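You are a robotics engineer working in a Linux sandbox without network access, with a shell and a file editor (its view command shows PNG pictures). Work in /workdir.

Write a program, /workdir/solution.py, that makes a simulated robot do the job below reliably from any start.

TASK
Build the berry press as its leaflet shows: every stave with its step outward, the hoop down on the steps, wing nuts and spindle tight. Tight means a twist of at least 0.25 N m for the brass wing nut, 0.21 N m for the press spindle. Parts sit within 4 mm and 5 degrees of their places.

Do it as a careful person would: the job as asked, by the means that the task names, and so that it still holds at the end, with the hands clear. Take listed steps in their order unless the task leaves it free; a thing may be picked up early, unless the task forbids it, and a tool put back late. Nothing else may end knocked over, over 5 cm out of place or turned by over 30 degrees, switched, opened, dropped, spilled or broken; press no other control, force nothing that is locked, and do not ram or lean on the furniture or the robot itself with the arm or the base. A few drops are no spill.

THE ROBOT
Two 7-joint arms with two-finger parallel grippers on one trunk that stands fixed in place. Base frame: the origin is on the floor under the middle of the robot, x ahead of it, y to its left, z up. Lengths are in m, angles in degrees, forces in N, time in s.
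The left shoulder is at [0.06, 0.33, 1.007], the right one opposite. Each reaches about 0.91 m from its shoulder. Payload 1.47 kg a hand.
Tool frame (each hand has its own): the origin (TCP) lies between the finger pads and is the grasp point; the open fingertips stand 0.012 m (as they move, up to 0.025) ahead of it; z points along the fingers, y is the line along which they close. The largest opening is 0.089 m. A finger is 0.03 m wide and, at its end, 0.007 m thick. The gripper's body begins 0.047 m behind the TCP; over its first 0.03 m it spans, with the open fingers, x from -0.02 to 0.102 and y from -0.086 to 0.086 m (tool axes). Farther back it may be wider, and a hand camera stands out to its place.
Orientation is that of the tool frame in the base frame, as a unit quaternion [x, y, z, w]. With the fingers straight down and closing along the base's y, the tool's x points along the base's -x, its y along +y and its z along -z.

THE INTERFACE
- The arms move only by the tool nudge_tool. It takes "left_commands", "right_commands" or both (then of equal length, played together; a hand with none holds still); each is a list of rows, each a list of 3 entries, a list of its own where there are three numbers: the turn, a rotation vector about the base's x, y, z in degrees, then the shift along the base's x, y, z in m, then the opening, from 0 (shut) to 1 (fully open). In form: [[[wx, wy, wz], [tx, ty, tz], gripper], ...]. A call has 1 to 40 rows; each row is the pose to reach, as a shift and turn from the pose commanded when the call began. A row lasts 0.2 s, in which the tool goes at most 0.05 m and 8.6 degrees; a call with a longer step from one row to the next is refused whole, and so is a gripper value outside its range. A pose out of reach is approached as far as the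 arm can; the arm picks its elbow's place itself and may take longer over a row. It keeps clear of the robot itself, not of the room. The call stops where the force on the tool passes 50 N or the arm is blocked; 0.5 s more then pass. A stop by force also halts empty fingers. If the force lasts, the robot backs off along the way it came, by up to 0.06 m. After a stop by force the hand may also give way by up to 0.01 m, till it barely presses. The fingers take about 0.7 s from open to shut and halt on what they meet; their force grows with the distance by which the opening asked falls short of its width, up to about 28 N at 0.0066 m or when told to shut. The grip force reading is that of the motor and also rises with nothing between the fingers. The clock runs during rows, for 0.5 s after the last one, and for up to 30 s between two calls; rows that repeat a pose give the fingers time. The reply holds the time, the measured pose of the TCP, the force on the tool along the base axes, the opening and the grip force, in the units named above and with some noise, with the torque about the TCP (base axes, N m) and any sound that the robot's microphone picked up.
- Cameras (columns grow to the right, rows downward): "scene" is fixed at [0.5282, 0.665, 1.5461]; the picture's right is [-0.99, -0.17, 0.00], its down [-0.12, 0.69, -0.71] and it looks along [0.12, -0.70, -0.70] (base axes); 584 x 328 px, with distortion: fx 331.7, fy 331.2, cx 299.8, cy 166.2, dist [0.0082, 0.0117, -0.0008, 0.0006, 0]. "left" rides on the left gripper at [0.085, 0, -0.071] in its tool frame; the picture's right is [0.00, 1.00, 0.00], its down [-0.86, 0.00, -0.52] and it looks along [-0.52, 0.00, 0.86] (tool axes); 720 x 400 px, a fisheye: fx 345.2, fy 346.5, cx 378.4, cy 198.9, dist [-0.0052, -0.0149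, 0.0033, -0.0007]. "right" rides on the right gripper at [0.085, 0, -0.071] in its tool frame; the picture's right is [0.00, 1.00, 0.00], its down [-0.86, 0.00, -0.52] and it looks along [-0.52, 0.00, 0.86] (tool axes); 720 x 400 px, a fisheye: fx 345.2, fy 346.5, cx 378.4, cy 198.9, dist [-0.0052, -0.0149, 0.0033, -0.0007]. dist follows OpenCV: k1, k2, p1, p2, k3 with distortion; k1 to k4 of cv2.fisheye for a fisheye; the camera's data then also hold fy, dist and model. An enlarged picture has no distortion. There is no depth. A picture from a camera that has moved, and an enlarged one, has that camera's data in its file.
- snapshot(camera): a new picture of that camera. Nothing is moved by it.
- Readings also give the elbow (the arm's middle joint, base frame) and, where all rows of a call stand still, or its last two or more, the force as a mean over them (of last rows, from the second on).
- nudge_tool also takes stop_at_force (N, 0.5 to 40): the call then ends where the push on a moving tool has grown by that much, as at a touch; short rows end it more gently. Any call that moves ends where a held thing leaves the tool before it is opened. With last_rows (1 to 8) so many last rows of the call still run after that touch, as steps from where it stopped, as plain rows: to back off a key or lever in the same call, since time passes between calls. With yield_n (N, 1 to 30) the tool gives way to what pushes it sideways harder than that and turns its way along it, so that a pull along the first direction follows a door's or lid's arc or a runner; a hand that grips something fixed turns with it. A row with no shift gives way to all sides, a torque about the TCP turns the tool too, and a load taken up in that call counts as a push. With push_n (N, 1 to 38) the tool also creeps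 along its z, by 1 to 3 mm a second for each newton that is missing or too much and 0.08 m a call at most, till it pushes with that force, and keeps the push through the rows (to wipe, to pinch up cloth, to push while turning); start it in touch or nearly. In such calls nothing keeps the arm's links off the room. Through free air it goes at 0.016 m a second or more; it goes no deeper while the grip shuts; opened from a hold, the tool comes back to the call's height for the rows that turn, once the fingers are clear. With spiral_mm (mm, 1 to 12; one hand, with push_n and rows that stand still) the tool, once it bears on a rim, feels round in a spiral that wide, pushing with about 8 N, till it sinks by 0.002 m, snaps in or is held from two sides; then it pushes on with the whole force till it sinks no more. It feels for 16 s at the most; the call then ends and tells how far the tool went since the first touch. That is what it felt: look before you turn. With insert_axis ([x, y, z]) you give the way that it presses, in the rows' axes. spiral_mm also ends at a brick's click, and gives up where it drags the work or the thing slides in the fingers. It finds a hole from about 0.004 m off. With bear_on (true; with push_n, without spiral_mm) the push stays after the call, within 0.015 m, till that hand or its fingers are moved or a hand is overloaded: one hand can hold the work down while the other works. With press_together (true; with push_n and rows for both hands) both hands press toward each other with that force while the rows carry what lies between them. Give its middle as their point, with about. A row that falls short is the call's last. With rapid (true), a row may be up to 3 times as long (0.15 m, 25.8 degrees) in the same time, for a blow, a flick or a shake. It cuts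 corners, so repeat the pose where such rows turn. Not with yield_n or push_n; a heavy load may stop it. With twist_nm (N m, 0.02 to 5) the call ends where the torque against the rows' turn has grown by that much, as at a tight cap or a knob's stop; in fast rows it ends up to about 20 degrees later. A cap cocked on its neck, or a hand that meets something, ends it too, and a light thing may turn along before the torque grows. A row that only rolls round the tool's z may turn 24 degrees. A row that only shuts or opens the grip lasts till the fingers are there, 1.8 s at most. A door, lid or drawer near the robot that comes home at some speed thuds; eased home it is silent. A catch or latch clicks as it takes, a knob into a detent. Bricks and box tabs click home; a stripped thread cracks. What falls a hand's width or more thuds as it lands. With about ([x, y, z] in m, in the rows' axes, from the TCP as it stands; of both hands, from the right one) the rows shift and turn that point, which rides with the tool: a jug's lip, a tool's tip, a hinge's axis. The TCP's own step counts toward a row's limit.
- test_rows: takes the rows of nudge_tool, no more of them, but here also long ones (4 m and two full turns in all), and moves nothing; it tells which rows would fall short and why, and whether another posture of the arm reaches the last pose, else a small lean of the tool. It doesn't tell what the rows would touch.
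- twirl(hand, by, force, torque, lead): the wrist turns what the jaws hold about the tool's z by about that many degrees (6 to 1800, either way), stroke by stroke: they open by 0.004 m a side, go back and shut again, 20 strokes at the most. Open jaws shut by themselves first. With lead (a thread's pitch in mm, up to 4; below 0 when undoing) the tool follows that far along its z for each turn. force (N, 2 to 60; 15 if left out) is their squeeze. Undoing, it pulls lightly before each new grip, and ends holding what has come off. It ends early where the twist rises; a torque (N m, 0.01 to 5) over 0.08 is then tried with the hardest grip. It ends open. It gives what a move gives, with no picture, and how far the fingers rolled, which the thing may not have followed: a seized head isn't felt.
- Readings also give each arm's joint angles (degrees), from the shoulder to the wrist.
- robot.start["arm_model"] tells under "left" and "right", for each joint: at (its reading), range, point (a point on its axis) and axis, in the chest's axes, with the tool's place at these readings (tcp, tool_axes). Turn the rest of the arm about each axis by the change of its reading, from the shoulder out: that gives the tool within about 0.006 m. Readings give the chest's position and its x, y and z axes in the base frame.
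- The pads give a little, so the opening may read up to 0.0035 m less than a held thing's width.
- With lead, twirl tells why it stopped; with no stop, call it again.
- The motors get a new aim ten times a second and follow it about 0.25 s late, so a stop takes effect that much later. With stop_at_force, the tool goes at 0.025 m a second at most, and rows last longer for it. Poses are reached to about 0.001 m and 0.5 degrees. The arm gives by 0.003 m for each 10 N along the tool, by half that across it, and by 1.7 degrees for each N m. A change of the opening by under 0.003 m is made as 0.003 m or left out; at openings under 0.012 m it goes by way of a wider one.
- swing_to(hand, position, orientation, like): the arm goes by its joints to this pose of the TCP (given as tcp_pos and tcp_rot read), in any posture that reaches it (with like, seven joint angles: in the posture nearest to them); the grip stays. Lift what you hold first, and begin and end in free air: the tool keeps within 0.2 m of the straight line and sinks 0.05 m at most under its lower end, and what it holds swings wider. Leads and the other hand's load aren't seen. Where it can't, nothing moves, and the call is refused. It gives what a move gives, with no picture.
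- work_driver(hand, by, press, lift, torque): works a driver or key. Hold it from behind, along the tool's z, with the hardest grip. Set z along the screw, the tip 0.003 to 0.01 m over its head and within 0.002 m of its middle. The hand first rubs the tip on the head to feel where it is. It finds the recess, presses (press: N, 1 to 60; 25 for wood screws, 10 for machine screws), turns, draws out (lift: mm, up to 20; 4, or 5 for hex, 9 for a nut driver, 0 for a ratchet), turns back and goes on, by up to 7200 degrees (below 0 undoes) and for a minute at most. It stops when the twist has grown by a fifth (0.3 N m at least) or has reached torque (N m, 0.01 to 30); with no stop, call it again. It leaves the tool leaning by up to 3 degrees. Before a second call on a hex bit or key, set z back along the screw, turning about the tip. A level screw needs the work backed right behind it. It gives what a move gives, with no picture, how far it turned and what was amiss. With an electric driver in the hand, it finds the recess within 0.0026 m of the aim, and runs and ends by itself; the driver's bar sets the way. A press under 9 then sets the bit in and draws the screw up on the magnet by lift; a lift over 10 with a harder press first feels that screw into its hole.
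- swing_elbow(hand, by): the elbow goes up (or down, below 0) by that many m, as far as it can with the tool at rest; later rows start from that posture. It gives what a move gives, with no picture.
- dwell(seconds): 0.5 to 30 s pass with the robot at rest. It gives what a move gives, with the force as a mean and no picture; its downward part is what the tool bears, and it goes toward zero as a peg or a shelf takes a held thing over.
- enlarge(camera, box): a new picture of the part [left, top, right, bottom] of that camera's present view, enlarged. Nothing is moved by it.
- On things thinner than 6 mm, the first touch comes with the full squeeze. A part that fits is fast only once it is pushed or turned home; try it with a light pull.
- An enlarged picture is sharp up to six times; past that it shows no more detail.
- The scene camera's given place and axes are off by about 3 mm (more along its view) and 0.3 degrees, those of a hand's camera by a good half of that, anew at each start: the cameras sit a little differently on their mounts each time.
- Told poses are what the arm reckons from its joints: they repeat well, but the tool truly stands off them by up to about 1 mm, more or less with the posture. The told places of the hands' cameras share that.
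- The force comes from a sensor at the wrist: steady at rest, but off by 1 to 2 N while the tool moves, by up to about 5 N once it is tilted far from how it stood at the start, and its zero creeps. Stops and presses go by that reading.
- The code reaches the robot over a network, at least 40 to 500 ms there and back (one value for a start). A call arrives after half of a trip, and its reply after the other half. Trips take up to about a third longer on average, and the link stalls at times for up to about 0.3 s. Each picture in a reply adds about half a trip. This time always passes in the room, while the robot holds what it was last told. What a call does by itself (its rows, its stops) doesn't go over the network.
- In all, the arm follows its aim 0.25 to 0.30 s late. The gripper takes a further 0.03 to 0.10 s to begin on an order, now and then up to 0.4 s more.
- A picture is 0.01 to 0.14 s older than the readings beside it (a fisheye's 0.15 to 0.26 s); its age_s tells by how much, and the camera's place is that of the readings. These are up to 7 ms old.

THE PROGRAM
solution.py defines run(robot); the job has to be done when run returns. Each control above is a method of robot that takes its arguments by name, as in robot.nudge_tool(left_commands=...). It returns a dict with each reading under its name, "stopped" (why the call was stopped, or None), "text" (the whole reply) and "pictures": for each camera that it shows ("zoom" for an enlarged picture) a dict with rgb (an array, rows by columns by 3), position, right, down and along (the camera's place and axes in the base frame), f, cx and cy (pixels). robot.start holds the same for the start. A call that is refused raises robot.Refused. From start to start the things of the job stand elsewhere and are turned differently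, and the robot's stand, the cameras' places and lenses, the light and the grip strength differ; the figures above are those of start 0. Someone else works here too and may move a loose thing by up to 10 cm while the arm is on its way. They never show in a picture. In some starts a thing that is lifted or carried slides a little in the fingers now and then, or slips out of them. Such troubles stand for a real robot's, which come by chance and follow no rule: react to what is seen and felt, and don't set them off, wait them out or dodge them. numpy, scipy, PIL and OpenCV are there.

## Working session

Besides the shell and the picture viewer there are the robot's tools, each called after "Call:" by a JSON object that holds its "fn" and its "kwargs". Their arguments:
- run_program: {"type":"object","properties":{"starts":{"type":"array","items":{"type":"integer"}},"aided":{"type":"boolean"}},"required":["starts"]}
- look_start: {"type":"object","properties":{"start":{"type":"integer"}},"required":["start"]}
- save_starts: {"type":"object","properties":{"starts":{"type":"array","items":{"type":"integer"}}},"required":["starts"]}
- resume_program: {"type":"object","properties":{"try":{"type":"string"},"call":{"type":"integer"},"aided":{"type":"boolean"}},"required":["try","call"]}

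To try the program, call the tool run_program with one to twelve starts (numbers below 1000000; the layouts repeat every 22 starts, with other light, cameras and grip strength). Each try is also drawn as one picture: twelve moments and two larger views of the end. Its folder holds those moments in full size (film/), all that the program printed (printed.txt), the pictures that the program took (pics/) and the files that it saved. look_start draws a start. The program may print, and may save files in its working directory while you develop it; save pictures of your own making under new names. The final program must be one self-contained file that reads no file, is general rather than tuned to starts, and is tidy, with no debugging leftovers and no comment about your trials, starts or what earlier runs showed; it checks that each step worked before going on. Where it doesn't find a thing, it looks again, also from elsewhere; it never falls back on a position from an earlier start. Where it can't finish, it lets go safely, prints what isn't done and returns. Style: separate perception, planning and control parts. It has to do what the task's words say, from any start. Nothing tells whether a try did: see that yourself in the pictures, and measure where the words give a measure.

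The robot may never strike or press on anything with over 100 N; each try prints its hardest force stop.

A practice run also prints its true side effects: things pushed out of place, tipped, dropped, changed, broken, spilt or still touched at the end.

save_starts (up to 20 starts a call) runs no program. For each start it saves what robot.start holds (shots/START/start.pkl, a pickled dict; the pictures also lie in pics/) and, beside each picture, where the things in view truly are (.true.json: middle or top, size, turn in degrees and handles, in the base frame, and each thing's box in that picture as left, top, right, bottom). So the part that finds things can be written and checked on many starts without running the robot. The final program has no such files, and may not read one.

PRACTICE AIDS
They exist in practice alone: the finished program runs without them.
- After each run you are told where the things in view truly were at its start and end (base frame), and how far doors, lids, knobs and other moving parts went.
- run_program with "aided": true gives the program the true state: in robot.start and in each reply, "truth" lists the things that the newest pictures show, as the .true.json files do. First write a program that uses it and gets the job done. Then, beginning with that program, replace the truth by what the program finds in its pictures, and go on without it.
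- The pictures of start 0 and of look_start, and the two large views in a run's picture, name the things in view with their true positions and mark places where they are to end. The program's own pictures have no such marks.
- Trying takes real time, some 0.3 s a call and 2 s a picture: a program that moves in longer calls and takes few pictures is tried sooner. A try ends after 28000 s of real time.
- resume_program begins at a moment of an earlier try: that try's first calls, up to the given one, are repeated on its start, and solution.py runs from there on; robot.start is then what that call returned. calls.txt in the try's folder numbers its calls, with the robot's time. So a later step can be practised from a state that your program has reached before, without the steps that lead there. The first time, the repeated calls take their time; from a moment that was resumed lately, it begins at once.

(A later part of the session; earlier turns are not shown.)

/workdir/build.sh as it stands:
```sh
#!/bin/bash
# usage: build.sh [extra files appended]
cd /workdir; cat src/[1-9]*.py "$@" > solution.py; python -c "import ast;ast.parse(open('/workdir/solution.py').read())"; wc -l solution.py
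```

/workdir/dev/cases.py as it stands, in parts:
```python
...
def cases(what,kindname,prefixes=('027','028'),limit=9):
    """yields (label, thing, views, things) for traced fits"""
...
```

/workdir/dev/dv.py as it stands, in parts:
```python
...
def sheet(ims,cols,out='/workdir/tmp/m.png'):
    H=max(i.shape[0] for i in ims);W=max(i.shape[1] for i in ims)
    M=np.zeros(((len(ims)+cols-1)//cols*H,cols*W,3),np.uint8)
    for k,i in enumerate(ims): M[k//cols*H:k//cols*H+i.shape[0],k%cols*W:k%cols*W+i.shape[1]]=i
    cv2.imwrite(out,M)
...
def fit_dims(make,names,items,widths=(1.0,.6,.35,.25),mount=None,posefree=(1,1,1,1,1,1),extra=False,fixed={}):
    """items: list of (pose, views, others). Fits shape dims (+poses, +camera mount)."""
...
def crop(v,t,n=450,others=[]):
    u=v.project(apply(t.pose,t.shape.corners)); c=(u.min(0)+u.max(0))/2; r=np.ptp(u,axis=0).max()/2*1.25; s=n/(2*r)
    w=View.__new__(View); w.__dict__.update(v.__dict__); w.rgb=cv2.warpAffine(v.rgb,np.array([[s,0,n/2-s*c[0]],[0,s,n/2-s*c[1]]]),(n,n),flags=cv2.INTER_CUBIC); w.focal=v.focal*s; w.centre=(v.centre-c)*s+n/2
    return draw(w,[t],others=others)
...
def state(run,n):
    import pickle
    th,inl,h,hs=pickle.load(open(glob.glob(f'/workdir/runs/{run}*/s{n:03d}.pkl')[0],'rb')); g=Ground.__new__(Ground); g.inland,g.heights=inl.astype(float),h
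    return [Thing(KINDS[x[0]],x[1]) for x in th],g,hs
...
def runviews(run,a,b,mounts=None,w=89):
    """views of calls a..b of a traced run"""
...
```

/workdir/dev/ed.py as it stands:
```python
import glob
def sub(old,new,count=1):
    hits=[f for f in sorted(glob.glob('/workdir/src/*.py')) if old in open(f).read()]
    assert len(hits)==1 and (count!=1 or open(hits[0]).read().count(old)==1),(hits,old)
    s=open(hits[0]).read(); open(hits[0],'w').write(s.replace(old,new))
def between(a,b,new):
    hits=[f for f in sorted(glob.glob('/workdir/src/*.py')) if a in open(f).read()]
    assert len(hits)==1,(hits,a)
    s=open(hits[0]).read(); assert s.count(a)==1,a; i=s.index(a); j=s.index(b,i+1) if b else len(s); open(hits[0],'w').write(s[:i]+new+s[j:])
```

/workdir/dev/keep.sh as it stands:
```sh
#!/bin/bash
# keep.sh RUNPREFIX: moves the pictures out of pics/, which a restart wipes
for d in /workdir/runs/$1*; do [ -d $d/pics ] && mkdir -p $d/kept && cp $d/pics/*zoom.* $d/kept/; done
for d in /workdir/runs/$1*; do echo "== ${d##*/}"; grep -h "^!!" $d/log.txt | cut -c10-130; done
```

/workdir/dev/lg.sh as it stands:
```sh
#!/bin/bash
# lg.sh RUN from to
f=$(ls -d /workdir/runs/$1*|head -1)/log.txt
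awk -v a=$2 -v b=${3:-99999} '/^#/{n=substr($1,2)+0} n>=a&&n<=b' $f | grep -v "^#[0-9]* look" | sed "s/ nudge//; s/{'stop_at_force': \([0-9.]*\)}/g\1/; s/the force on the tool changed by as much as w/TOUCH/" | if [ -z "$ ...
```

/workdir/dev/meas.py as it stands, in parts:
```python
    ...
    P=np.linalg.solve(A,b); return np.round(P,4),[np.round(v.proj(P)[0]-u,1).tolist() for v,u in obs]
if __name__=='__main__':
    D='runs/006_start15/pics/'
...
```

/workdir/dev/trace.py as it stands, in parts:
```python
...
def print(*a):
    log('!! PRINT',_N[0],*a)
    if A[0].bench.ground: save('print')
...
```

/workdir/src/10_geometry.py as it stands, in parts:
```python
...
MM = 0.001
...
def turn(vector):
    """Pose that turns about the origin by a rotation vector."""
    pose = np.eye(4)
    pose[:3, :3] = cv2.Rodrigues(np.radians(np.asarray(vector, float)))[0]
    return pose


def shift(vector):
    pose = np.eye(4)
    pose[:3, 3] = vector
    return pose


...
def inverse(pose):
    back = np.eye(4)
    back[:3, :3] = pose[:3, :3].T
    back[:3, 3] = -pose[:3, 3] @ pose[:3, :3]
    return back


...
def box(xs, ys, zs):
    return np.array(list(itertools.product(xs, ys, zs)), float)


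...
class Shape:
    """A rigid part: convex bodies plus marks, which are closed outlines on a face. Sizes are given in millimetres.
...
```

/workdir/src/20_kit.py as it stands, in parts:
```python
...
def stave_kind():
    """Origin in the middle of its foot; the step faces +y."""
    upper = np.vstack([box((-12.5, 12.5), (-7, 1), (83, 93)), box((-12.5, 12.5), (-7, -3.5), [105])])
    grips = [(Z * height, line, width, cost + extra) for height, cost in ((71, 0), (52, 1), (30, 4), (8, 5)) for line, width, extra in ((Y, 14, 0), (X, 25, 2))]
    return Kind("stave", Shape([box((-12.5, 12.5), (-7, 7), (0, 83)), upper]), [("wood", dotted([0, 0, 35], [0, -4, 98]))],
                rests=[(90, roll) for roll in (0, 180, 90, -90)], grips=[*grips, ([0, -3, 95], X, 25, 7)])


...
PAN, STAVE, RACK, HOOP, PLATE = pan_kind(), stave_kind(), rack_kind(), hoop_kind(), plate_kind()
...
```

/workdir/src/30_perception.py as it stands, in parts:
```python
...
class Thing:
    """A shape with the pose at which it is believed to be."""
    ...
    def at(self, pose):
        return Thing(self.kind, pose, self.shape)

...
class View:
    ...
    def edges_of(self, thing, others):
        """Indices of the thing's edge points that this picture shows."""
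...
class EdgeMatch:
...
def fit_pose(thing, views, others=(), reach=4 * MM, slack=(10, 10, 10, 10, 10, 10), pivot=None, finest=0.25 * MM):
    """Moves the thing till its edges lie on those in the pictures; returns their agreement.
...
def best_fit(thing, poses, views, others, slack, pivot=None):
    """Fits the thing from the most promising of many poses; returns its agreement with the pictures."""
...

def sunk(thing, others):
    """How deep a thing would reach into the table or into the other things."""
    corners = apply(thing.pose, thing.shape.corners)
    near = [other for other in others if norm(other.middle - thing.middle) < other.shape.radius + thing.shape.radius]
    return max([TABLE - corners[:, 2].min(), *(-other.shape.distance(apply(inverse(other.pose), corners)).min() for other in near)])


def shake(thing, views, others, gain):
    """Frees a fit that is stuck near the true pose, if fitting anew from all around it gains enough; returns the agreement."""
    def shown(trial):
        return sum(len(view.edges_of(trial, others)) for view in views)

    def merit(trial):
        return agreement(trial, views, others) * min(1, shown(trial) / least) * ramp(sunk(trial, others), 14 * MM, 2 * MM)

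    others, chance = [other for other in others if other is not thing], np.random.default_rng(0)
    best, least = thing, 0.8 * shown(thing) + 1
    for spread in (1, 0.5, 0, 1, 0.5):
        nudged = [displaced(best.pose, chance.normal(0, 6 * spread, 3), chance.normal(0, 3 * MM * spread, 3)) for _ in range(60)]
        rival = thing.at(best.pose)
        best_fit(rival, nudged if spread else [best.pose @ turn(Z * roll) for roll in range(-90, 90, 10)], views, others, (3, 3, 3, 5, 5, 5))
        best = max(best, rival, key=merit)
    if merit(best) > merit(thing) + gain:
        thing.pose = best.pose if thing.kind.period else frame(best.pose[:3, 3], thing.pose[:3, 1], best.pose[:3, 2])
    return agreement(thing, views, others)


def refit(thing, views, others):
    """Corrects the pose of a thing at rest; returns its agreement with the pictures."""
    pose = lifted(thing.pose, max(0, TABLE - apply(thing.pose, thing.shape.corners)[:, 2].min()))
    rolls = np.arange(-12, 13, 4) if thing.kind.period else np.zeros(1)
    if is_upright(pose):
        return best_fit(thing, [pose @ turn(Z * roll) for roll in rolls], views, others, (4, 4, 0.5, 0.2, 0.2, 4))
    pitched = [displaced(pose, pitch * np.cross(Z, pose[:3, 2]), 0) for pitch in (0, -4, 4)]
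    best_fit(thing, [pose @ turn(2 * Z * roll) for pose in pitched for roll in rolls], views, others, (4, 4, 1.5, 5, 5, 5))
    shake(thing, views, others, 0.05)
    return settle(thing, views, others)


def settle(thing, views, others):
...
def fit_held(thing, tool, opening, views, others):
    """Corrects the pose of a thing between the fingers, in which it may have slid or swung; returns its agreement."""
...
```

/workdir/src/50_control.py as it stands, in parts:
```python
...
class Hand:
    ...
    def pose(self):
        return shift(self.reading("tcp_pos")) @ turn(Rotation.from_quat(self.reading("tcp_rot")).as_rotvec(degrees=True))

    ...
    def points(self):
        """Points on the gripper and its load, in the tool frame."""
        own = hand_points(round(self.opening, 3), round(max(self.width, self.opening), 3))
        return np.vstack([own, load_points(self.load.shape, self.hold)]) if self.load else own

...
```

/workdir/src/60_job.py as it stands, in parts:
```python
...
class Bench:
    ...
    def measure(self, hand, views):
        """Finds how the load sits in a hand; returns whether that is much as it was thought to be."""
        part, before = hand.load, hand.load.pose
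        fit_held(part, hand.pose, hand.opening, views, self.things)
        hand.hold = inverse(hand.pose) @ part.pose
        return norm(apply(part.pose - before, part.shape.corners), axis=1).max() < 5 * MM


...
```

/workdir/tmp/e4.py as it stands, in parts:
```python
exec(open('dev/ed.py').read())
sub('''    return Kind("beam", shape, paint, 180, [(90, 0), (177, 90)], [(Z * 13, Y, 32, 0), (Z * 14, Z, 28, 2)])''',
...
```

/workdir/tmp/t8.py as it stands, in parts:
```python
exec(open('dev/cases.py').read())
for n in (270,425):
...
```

Call:
{"fn": "resume_program", "kwargs": {"try": "028_start115", "call": 270, "aided": true}}

```text
start 115: the program ran to its end; ended at 1569 s after 399 calls; force stops 0; side effects: none; picture: runs/029_start115/film.png
truly, at the start (base frame, m): berry press pan middle [0.709, 0.095, 0.825], turned -94.0 degrees; oak stave middle [0.54, 0.413, 0.8], turned 9.0 degrees; oak stave middle [0.547, 0.366, 0.8], turned 9.0 degrees; oak stave middle [0.555, 0.318, 0.8], turned 9.0 degrees; oak stave middle [0.595, 0.422, 0.8], turned 9.0 degrees; oak stave middle [0.603, 0.375, 0.8], turned 9.0 degrees; oak stave middle [0.61, 0.327, 0.8], turned 9.0 degrees; oak stave middle [0.56, -0.081, 0.8], turned -180.0 degrees; oak stave middle [0.56, -0.129, 0.8], turned -180.0 degrees; oak stave middle [0.56, -0.177, 0.8], turned -180.0 degrees; oak stave middle [0.616, -0.081, 0.8], turned -180.0 degrees; oak stave middle [0.616, -0.129, 0.8], turned -180.0 degrees; oak stave middle [0.616, -0.177, 0.8], turned -180.0 degrees; steel hoop middle [0.808, 0.369, 0.748], turned 34.0 degrees; round pressing plate middle [0.775, -0.135, 0.766], turned -123.0 degrees; oak cross beam middle [0.529, 0.115, 0.754], turned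 -89.0 degrees
truly, at the end (base frame, m): berry press pan middle [0.602, 0.047, 0.825], turned -60.0 degrees; oak stave middle [0.543, 0.069, 0.808], turned 75.0 degrees; oak stave middle [0.593, 0.118, 0.808], turned 15.0 degrees; oak stave middle [0.659, 0.1, 0.808], turned -45.0 degrees; oak stave middle [0.561, 0.003, 0.808], turned 135.0 degrees; oak stave middle [0.561, 0.1, 0.808], turned 45.0 degrees; oak stave middle [0.628, 0.118, 0.808], turned -15.0 degrees; oak stave middle [0.677, 0.033, 0.808], turned -105.0 degrees; oak stave middle [0.677, 0.069, 0.808], turned -75.0 degrees; oak stave middle [0.592, -0.016, 0.808], turned 165.0 degrees; oak stave middle [0.543, 0.033, 0.808], turned 105.0 degrees; oak stave middle [0.66, 0.003, 0.808], turned -135.0 degrees; oak stave middle [0.628, -0.016, 0.808], turned -165.0 degrees; steel hoop middle [0.611, 0.052, 0.847], turned -33.0 degrees; round pressing plate middle [0.61, 0.052, 0.782], turned -75.0 degrees; oak cross beam middle [0.611, 0.051, 0.884], turned -60.0 degrees
```

```bash
cd /workdir && dev/keep.sh 029; grep -A3 "refit\|TRACK" runs/029_start115/log.txt | grep "refit\|TRACK" | cut -c1-170
```

```text
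== 029_start115
668 The berry press is built.
    refit beam (661.2 230.3 740.2 y-179.8 t0.1) moved 0.1 -0.6 0.2 rot 0.0 0.0 -0.0 score 0.96  TRUTH d 1.2 -0.8 0.2 dyaw 0.2 tilt 0
    TRACK beam * (741.0 190.7 739.8 y-179.7 t0.2) moved 0.1 0.4 -0.3 like 0.83 TRUTH d 1.0 -0.3 -0.2 dyaw 0.3 tilt 0
    refit stave (745.5 270.7 747.0 y92.3 t90.0) moved 0.8 -0.2 0.0 rot -0.0 0.0 -0.1 score 0.83 0.79 0.82 TRUTH d 1.1 -0.4 0.0 dyaw -179.7 tilt 90
    TRACK stave * (680.7 300.4 748.9 y179.2 t81.5) moved -0.3 -21.5 -35.2 like 0.73 TRUTH d -0.0 0.5 0.6 dyaw 179.2 tilt 108
    refit stave (680.6 298.1 742.2 y-179.4 t73.7) moved 0.3 -0.8 0.3 rot -7.8 -3.5 1.1 score 0.89 0.86 0.91 TRUTH d 0.3 -0.3 0.9 dyaw -179.4 tilt 108
    TRACK stave * (650.6 190.8 754.5 y-12.0 t81.9) moved -18.5 -28.2 -45.4 like 0.78 TRUTH d 0.6 -1.4 -9.9 dyaw 0.0 tilt 110
    refit stave (651.3 194.2 773.7 y-11.9 t71.2) moved -0.0 1.2 9.6 rot -10.2 3.7 -0.1 score 0.92 0.86 1.00 TRUTH d 0.6 -0.2 -0.3 dyaw 0.1 tilt 110
    TRACK stave * (681.1 271.6 740.6 y179.4 t0.2) moved 0.6 1.3 0.0 like 0.83 TRUTH d 0.9 -0.4 0.1 dyaw 0.4 tilt 0
    refit stave (681.5 271.2 740.6 y179.7 t0.2) moved 0.5 -0.4 -0.0 rot 0.0 0.0 0.3 score 0.92  TRUTH d 1.3 -0.8 0.1 dyaw 0.7 tilt 0
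    refit hoop (808.6 369.1 739.9 y7.8 t0.2) moved 0.0 0.8 -0.1 rot 0.0 0.0 0.0 score 0.87  TRUTH d 0.6 0.2 -0.1 dyaw 0.0 tilt 0
    refit plate (773.9 -136.3 740.0 y10.8 t0.1) moved -1.6 1.0 0.6 rot 0.0 -0.0 0.2 score 0.87  TRUTH d -1.1 -1.3 -0.1 dyaw 0.0 tilt 0
    refit tube (678.0 -259.8 751.0 y-10.8 t0.1) moved 0.2 0.3 0.1 rot -0.0 0.0 -0.0 score 0.97  
    refit tube (732.0 -261.2 750.2 y-13.7 t0.1) moved -1.2 0.3 0.0 rot -0.0 -0.0 0.1 score 0.97  
    refit beam (741.1 189.4 740.3 y-179.4 t0.2) moved 0.1 -0.8 0.2 rot 0.0 0.1 -0.1 score 0.97  TRUTH d 1.0 -0.5 0.3 dyaw -0.4 tilt 0
    refit wing nut (560.3 -353.0 740.0 y104.9 t0.0) moved 0.9 -0.1 0.2 rot -0.0 0.0 -0.5 score 0.99  
    refit wing nut (772.2 -328.5 740.0 y99.7 t0.0) moved 1.2 -0.0 0.5 rot -0.0 0.0 -0.4 score 0.98  
    refit spindle (601.7 -319.3 752.0 y-132.8 t85.5) moved 0.4 -0.8 -0.0 rot 0.0 -0.0 0.2 score 0.80 0.79 0.79 
```

```bash
cd /workdir && dev/lg.sh 029_start115 292 362 | cut -c1-175
```

```text
#292 t705 l 7  (674.0 267.5 828.5 y-177.7 t22.7) F -0.4 -0.3 0.1 w60.5 j7 -152  
    refit stave (745.5 270.7 747.0 y92.3 t90.0) moved 0.8 -0.2 0.0 rot -0.0 0.0 -0.1 score 0.83 0.79 0.82 TRUTH d 1.1 -0.4 0.0 dyaw -179.7 tilt 90
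#294 t708 l 2  (675.1 268.3 829.2 y-177.6 t22.7) F -0.2 -0.2 0.4 w38.5 j7 -152  
#295 t711 l 14 g7 (675.5 268.5 769.0 y-177.6 t22.7) F -0.1 -0.2 0.3 w38.5 j7 -147  
#296 t712 l 2  (675.5 268.4 769.4 y-177.6 t22.7) F -0.4 -0.1 0.8 w24.8 j7 -147  
#297 t714 l 6  (675.4 267.8 809.6 y-177.6 t22.7) F -0.2 -0.3 0.0 w24.8 j7 -150  
#298 t720 l 22  (679.8 292.6 835.5 y-90.4 t67.4) F -0.3 -0.5 0.0 w24.8 j7 -121  
    held stave (680.0 269.9 765.6 y-179.9 t0.9) moved -0.0 0.4 0.2 rot -0.9 0.1 -0.0 score 0.95  TRUTH d -0.1 0.7 -0.9 dyaw -179.9 tilt 180
#300 t721 l 2  (680.1 291.8 835.8 y-90.7 t66.1) F -0.4 -0.3 0.2 w24.8 j7 -121  
#301 t724 l 11 g4 (680.1 291.5 809.7 y-90.7 t66.2) F -0.2 -0.4 0.9 w24.8 j7 -123  TOUCH
#302 t725 l 2  (680.1 291.5 809.7 y-90.7 t66.2) F -0.3 -0.3 0.6 w38.8 j7 -122  
#303 t728 l 13 g10 (680.0 290.6 870.1 y-90.7 t66.2) F -0.4 -0.4 0.2 w38.8 j7 -119  
#304 t734 l 26  (556.3 210.8 1051.5 y-0.0 t37.9) F 0.0 0.0 0.1 w88.6 j7 -7  
#306 t738 l 10  (664.1 340.5 1055.9 y0.4 t31.1) F -0.2 -0.2 0.2 w88.6 j7 6  
    TRACK stave * (680.7 300.4 748.9 y179.2 t81.5) moved -0.3 -21.5 -35.2 like 0.73 TRUTH d -0.0 0.5 0.6 dyaw 179.2 tilt 108
#308 t749 l 24  (610.1 242.0 860.1 y89.3 t29.3) F -0.1 -0.3 0.3 w60.5 j7 135  
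#310 t751 l 7  (680.1 240.7 830.4 y89.4 t29.3) F -0.2 -0.1 0.3 w60.5 j7 130  
    refit stave (680.6 298.1 742.2 y-179.4 t73.7) moved 0.3 -0.8 0.3 rot -7.8 -3.5 1.1 score 0.89 0.86 0.91 TRUTH d 0.3 -0.3 0.9 dyaw -179.4 tilt 108
#312 t754 l 2  (680.0 240.8 830.5 y90.7 t29.2) F -0.1 -0.3 0.2 w39.5 j7 131  
#313 t758 l 14 g7 (679.6 241.1 770.1 y90.7 t29.3) F -0.2 -0.2 0.3 w39.5 j7 134  
#314 t759 l 2  (679.8 241.0 770.6 y90.7 t29.3) F 0.1 -0.2 0.5 w25.2 j7 134  
#315 t761 l 6  (680.0 240.7 810.5 y90.8 t29.2) F 0.0 -0.3 -0.1 w25.2 j7 132  
#316 t766 l 16  (681.3 281.9 828.4 y87.8 t44.6) F -0.2 -0.5 0.1 w25.2 j7 90  
    held stave (680.3 270.9 766.0 y-179.8 t0.2) moved -0.1 0.2 0.4 rot -0.1 0.1 0.0 score 0.83  TRUTH d 0.4 0.9 0.5 dyaw -177.8 tilt 178
#318 t767 l 2  (680.5 280.6 828.4 y87.8 t44.5) F -0.2 -0.4 0.3 w25.2 j7 90  
#319 t770 l 11 g4 (680.9 280.9 802.5 y87.8 t44.6) F -0.1 -0.5 1.1 w24.8 j7 89  TOUCH
#320 t771 l 2  (680.9 280.9 802.5 y87.8 t44.6) F -0.3 -0.2 0.5 w38.8 j7 89  
#321 t774 l 13 g10 (681.0 272.0 862.0 y87.8 t44.6) F -0.4 -0.4 0.3 w38.8 j7 91  
#322 t780 l 25  (555.6 210.1 1052.7 y-0.2 t37.9) F 0.0 -0.2 0.0 w88.9 j7 59  
#324 t783 l 10  (663.7 339.8 1055.1 y-0.2 t31.0) F -0.2 -0.2 0.1 w88.9 j7 33  
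    TRACK stave * (650.6 190.8 754.5 y-12.0 t81.9) moved -18.5 -28.2 -45.4 like 0.78 TRUTH d 0.6 -1.4 -9.9 dyaw 0.0 tilt 110
#326 t795 l 22  (593.0 263.0 859.4 y76.8 t30.5) F -0.1 -0.4 0.5 w59.5 j7 90  
#328 t798 l 7  (662.5 248.5 829.4 y76.8 t30.5) F -0.2 -0.2 0.4 w59.5 j7 89  
    refit stave (651.3 194.2 773.7 y-11.9 t71.2) moved -0.0 1.2 9.6 rot -10.2 3.7 -0.1 score 0.92 0.86 1.00 TRUTH d 0.6 -0.2 -0.3 dyaw 0.1 tilt 110
#330 t801 l 2  (663.1 251.1 839.3 y76.8 t30.5) F 0.0 -0.3 0.6 w38.8 j7 89  
#331 t804 l 14 g7 (662.9 251.2 779.3 y76.8 t30.5) F -0.3 -0.2 0.6 w38.8 j7 88  
#332 t806 l 2  (662.9 251.2 779.5 y76.8 t30.5) F 0.1 -0.3 1.0 w25.2 j7 88  
#333 t808 l 6  (663.3 251.0 818.9 y76.8 t30.5) F 0.0 -0.4 0.1 w25.2 j7 89  
#334 t814 l 28  (679.8 292.8 818.6 y-67.3 t76.5) F -0.2 -0.5 -0.1 w25.2 j7 -88  
#335 t816 l 4  (679.9 294.4 818.3 y-94.4 t78.5) F -0.1 -0.2 -0.1 w25.2 j7 -97  
    held stave (679.7 269.1 765.2 y180.0 t0.5) moved 0.0 -0.5 -0.0 rot -0.3 -0.1 -0.0 score 0.79  TRUTH d 0.6 -0.4 0.7 dyaw 1.0 tilt 1
#337 t817 l 2  (679.8 295.4 818.2 y-93.7 t77.9) F -0.2 -0.3 0.0 w25.2 j7 -97  
#338 t820 l 11 g4 (680.6 295.1 793.9 y-94.9 t78.1) F -0.1 -0.3 1.0 w24.8 j7 -99  TOUCH
#339 t821 l 2  (680.6 295.1 793.9 y-94.9 t78.1) F -0.2 -0.4 0.4 w38.8 j7 -99  
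#340 t824 l 13 g10 (679.9 305.3 852.7 y-94.5 t78.2) F -0.2 -0.4 -0.1 w38.8 j7 -95  
#341 t831 l 28  (556.0 210.3 1051.5 y0.3 t37.8) F -0.1 -0.1 0.1 w88.6 j7 48  TANGLED -124 21 143 133 -44 33 48 
#343 t834 l 10 g15 (555.6 209.9 1081.7 y0.2 t37.8) F -0.1 -0.2 0.0 w88.6 j7 45  TANGLED -124 22 145 130 -41 38 45 
#344 t835 swing l 0  (603.3 212.9 1052.6 y2.5 t34.4) F 0.2 -0.5 0.2 w88.6 j7 37  
#345 t837 swing l 0  (651.6 230.3 1042.0 y3.3 t36.0) F 0.0 -0.1 -0.1 w88.6 j7 25  
#346 t838 swing l 0  (696.4 257.1 1078.4 y2.3 t42.6) F -0.1 -0.2 -0.1 w88.6 j7 16  
#347 t840 swing l 0  (724.4 288.2 1171.9 y1.2 t54.5) F -0.1 -0.3 0.0 w88.6 j7 8  
#348 t842 swing l 0  (721.1 329.9 1304.4 y-0.5 t69.9) F 0.2 -0.3 -0.3 w88.6 j7 -0  
#349 t844 swing l 0  (617.1 329.6 1153.5 y-0.0 t15.3) F 0.0 -0.1 0.4 w88.6 j7 0  
#350 t847 l 10  (664.7 341.1 1055.2 y-0.2 t30.7) F -0.1 -0.1 0.3 w88.6 j7 -2  
    TRACK stave * (681.1 271.6 740.6 y179.4 t0.2) moved 0.6 1.3 0.0 like 0.83 TRUTH d 0.9 -0.4 0.1 dyaw 0.4 tilt 0
#352 t851 l 13  (680.8 271.8 886.6 y-0.6 t0.2) F -0.1 -0.3 0.3 w60.5 j7 8  
    refit stave (681.5 271.2 740.6 y179.7 t0.2) moved 0.5 -0.4 -0.0 rot 0.0 0.0 0.3 score 0.92  TRUTH d 1.3 -0.8 0.1 dyaw 0.7 tilt 0
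#354 t852 l 2  (680.7 271.7 887.2 y-0.6 t0.1) F -0.1 -0.3 0.5 w28.3 j7 8  
#355 t856 l 14 g7 (681.4 271.2 827.6 y-0.2 t0.1) F -0.1 -0.2 0.4 w28.3 j7 8  
#356 t857 l 2  (681.5 271.2 827.8 y-0.2 t0.1) F -0.1 -0.2 0.5 w14.0 j7 8  
#357 t859 l 6  (681.5 271.4 868.2 y-0.2 t0.1) F 0.0 -0.2 0.2 w14.0 j7 8  
#358 t863 l 15  (562.2 1.4 975.5 y-45.0 t0.4) F -0.1 -0.3 0.2 w14.0 j7 -6  
#359 t868 l 19 g7 (562.4 1.7 889.9 y-45.0 t0.4) F 0.0 -0.2 0.3 w14.0 j7 -5  
    register pan (610.9 51.1 740.8 y-60.0 t0.0) moved -0.0 -0.0 0.7 rot 0.0 0.0 -0.1 score 0.92  TRUTH d 0.7 -0.7 1.3 dyaw 0.0 tilt 0
    align pan moved -1.7 0.2 -0.4 rot 0.07 0.14 -0.17 score 0.72
    held stave (562.5 2.1 804.2 y135.1 t0.3) moved 0.3 -0.3 1.5 rot -0.1 -0.4 0.1 score 0.88 0.81 0.92 TRUTH d 0.4 -1.1 1.7 dyaw 0.1 tilt 0
#362 t870 l 2  (562.6 1.6 890.0 y-45.0 t0.7) F -0.1 -0.4 0.1 w14.0 j7 -5  
```

```bash
cd /workdir && cat > tmp/t9.py <<'EOF'
exec(open('dev/cases.py').read())
FL=[shift(STAVE.shape.middle)@turn(a)@shift(-STAVE.shape.middle) for a in (Z*0,Z*180,X*180,Y*180)]
def evid(t,vs,o,c=.5):
    out=[]
    for f in FL:
        u=t.at(t.pose@f); s=fit_pose(u,vs,o,2*MM,(1,1,1,1,1,1)); out.append((s-c)*sum(len(v.edges_of(u,o)) for v in vs))
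    return np.array(out)
if __name__=='__main__':
  R=[]
  for name,t,vs,th,s0 in cases('held','stave',limit=12):
    raw=[x for x in th]; o=[x for x in th if x is not t]; fit_pose(t,vs,o,2*MM,(1,1,1,2,2,2))
    e=evid(t,vs,o); R.append(e[0]-e[1:])
    if min(R[-1])<4: print(name,s0,R[-1].round(1))
  print(len(R),np.percentile(R,[0,2,10,50,90],axis=0).round(1))
EOF
OMP_NUM_THREADS=1 python tmp/t9.py; grep -n "look" runs/029_start115/log.txt | head -20; ls runs/029_start115/kept | head -5; ls runs/029_start115/*.pkl | head -3
```

```text
215 [[10.5  4.3  7.1]
 [11.5 16.4 14.9]
 [15.2 20.3 18.9]
 [22.2 32.4 24.1]
 [28.2 44.  34.2]]
5:#273 look l [179, 0, 579, 400]
12:#279 look l [178, 0, 578, 400]
20:#286 look l [178, 0, 578, 400]
22:#288 look l [178, 0, 578, 400]
26:#291 look l [147, 14, 351, 218]
28:#293 look l [273, 43, 487, 257]
35:#299 look l [178, 0, 578, 400]
42:#305 look l [178, 0, 578, 400]
44:#307 look l [178, 0, 578, 400]
47:#309 look l [373, 124, 603, 354]
49:#311 look l [246, 117, 508, 379]
56:#317 look l [178, 0, 578, 400]
63:#323 look l [178, 0, 578, 400]
65:#325 look l [178, 0, 578, 400]
68:#327 look l [399, 0, 629, 230]
70:#329 look l [248, 0, 496, 248]
78:#336 look l [178, 0, 578, 400]
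85:#342 look l [178, 0, 578, 400]
94:#351 look l [178, 0, 578, 400]
97:#353 look l [277, 90, 477, 290]
312_zoom.json
312_zoom.png
316_zoom.json
316_zoom.png
322_zoom.json
runs/029_start115/s270.pkl
runs/029_start115/s367.pkl
runs/029_start115/s385.pkl
```

```bash
cd /workdir && cat > tmp/t10.py <<'EOF'
__name__='x'
exec(open('tmp/t9.py').read())
run='029_start115'; th,g,hs=state(run,367); ims=[]
th0,_,_=state(run,270); st=[t for t in th0 if t.kind is STAVE and abs(t.pose[2,2])<.9][0]
def pose(p,y,t): return [shift(np.array(p)*MM)@turn(Z*y)@turn(X*a) for a in (t,-t,180-t,t-180)]
for (a,b),ps in (((291,293),[st.pose]),((299,299),pose((680.0,269.9,765.6),-179.9,0)),((309,311),pose((680.6,298.1,742.2),-179.4,73.7)),((317,317),pose((680.3,270.9,766.0),-179.8,0)),((327,329),pose((651.3,194.2,773.7),-11.9,71.2)),((336,336),pose((679.7,269.1,765.2),180,0))):
    vs=runviews(run,a,b); t=st.at(st.pose); s=best_fit(t,ps,vs,th,(2,2,2,2,2,2))
    print(a,round(s,2),evid(t,vs,th).round(1),[evid(t,[v],th).round(1) for v in vs])
    ims+=[crop(v,t,330,th) for v in vs]
sheet(ims,5)
EOF
OMP_NUM_THREADS=1 python tmp/t10.py
```

```text
291 0.88 [103.8  88.2  88.2 115.5] [array([65.9, 59.1, 64.1, 67. ]), array([40.6, 30.1, 25.1, 49.9])]
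299 0.17 [-11.8 -11.8 -12.1 -12.3] [array([-11.8, -11.8, -12.1, -12.3])]
309 0.95 [91.  84.7 61.7 94.5] [array([62.3, 56.3, 51.3, 60.2]), array([29. , 28. , 12.1, 34. ])]
317 0.25 [ -8.4  -8.5 -15.3  -8.7] [array([ -8.4,  -8.5, -15.3,  -8.7])]
327 0.92 [103.   66.4  70.3  95.2] [array([52.7, 43.1, 51.2, 55.3]), array([51.3, 25.2, 20.7, 40.6])]
336 0.04 [-20.5 -20.5 -21.5 -19.9] [array([-20.5, -20.5, -21.5, -19.9])]
```

View /workdir/tmp/m.png

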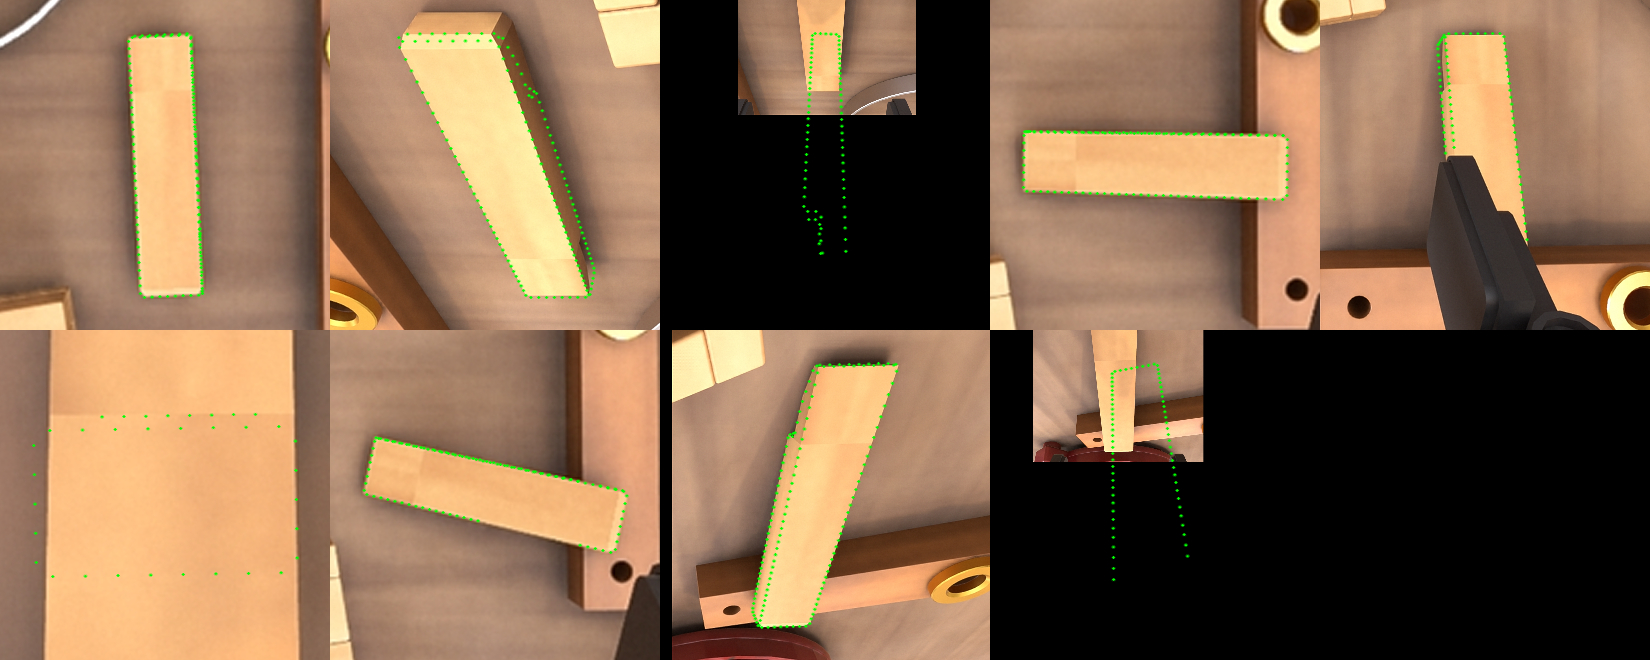

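```bash
cd /workdir && cat > tmp/t11.py <<'EOF'
__name__='x'
exec(open('tmp/t9.py').read())
run='029_start115'; th,g,hs=state(run,367); ims=[]
th0,_,_=state(run,270); st=[t for t in th0 if t.kind is STAVE and abs(t.pose[2,2])<.9][0]
def pose(p,y,t): return [shift(np.array(p)*MM)@turn(Z*y)@turn(X*a) for a in (t,-t,180-t,t-180)]
def stave(cx=2.0,cy=2.0,cz=3.0,w=12.5,d=7.0,L=105.0):
    upper = np.vstack([box((-w, w), (-d, 1), (83, 93)), box((-w, w), (-d, -3.5), [L])])
    return Shape([np.vstack([box((-w, w), (-d, d), (cz, 83)),box((cx-w,w-cx),(cy-d,d-cy),[0])]), upper])
items=[]
for (a,b),ps,k in (((291,293),[st.pose],3),((309,311),pose((680.6,298.1,742.2),-179.4,73.7),3),((327,329),pose((651.3,194.2,773.7),-11.9,71.2),0)):
    vs=runviews(run,a,b); t=st.at(st.pose); s=best_fit(t,ps,vs,th,(2,2,2,2,2,2)); t.pose=t.pose@FL[k]; t.shape=stave(); print(fit_pose(t,vs,th),evid(t,vs,th).round(1)); items.append((t.pose,vs,th))
sh,poses,_=fit_dims(stave,['cx','cy','cz','w','d','L'],items)
for p,(_,vs,_) in zip(poses,items): ims+=[crop(v,Thing(STAVE,p,sh),500,th) for v in vs[1:]]
sheet(ims,3)
EOF
OMP_NUM_THREADS=1 python tmp/t11.py
```

```text
0.9264379960822525 [114.8  94.4  83.8 102.5]
0.9892070819026352 [94.9 63.3 78.7 86.9]
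0.9149923636244088 [101.   63.9  65.5  90.8]
stave {'cx': 1.8, 'cy': 1.22, 'cz': 3.18, 'w': 12.68, 'd': 6.83, 'L': 105.39} trust 0.66 rms 0.127 
   ([639.7, 266.5, 747.3], -87.4, [0.9989, 0.045, 0.0112])
   ([679.5, 198.3, 773.0], -0.8, [0.0088, 0.9505, -0.3106])
   ([651.3, 193.9, 774.3], -12.3, [0.1974, 0.9211, -0.3355])
```

View /workdir/tmp/m.png

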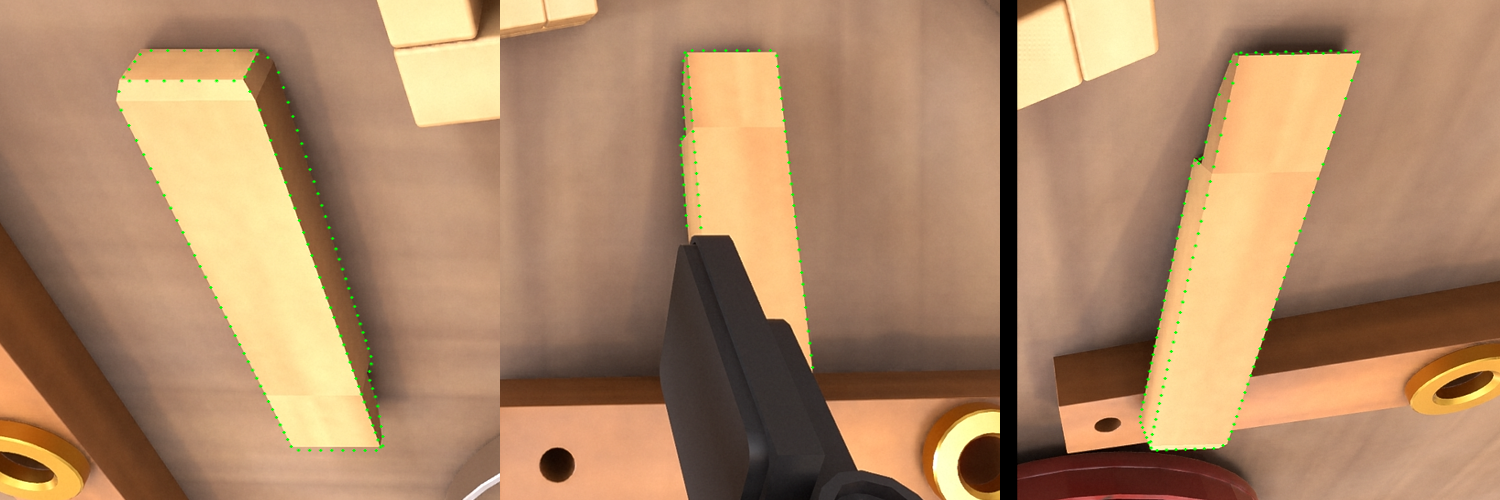

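```bash
cd /workdir && cat > tmp/e5.py <<'EOF'
exec(open('dev/ed.py').read())
sub('''    upper = np.vstack([box((-12.5, 12.5), (-7, 1)''','''    lower = np.vstack([box((-11, 11), (-5.7, 5.7), [0]), box((-12.5, 12.5), (-7, 7), (3, 83))])
    upper = np.vstack([box((-12.5, 12.5), (-7, 1)''')
sub('Shape([box((-12.5, 12.5), (-7, 7), (0, 83)), upper])','Shape([lower, upper])')
sub('''def refit(thing, views, others):''','''def tell_ends(stave, views, others, margin):
    """Turns a stave round, or end for end, if its step and its foot show that way by a margin of edge points."""
    def evidence(way):
        return (fit_pose(way, views, others, 2 * MM, [1] * 6) - 0.5) * edges_shown(way, views, others)

    others, middle = [other for other in others if other is not stave], shift(stave.shape.middle)
    ways = [stave.at(stave.pose @ middle @ turn(axis * 180) @ inverse(middle)) for axis in (Z * 0, X, Y, Z)]
    best = np.argmax(list(map(evidence, ways)) + np.array([margin, 0, 0, 0]))
    if best:
        stave.pose = ways[best].pose


def refit(thing, views, others):''')
sub('''    def shown(trial):
        return sum(len(view.edges_of(trial, others)) for view in views)

''','')
sub('min(1, shown(trial) / least)','min(1, edges_shown(trial, views, others) / least)')
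sub('0.8 * shown(thing) + 1','0.8 * edges_shown(thing, views, others) + 1')
sub('''def sunk(thing, others):''','''def edges_shown(thing, views, others):
    return sum(len(view.edges_of(thing, others)) for view in views)


def sunk(thing, others):''')
sub('''    shake(thing, views, others, 0.05)
''','''    shake(thing, views, others, 0.05)
    if thing.kind is STAVE:
        tell_ends(thing, views, others, 0)
''')
sub('''        fit_held(part, hand.pose, hand.opening, views, self.things)
''','''        fit_held(part, hand.pose, hand.opening, views, self.things)
        if part.kind is STAVE and len(views) > 1:
            tell_ends(part, views, self.things, 8)
''')
EOF
python tmp/e5.py; OMP_NUM_THREADS=1 python tmp/t9.py; ./build.sh dev/trace.py; python -c "
for s in range(133,178): print(s,s%22,end='; ')"
```

```text
027/91#218 0.87 [16.8 25.   2.4]
028/116#194 0.96 [20.8 17.5 -2.5]
215 [[ 8.5 10.3 -2.5]
 [12.2 17.5 14.3]
 [16.4 21.6 18.8]
 [22.2 34.3 25.3]
 [28.2 44.5 35.6]]
2370 solution.py
133 1; 134 2; 135 3; 136 4; 137 5; 138 6; 139 7; 140 8; 141 9; 142 10; 143 11; 144 12; 145 13; 146 14; 147 15; 148 16; 149 17; 150 18; 151 19; 152 20; 153 21; 154 0; 155 1; 156 2; 157 3; 158 4; 159 5; 160 6; 161 7; 162 8; 163 9; 164 10; 165 11; 166 12; 167 13; 168 14; 169 15; 170 16; 171 17; 172 18; 173 19; 174 20; 175 21; 176 0; 177 1; 
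```

```bash
cd /workdir && sed -i 's/tell_ends(part, views, self.things, 8)/tell_ends(part, views, self.things, 12)/' src/60_job.py && ./build.sh dev/trace.py && rm -rf tmp/src_030 && cp -r src tmp/src_030; df -h /workdir | tail -1
```

```text
2370 solution.py
/dev/vda        252G  6.7G   75G   9% /
```

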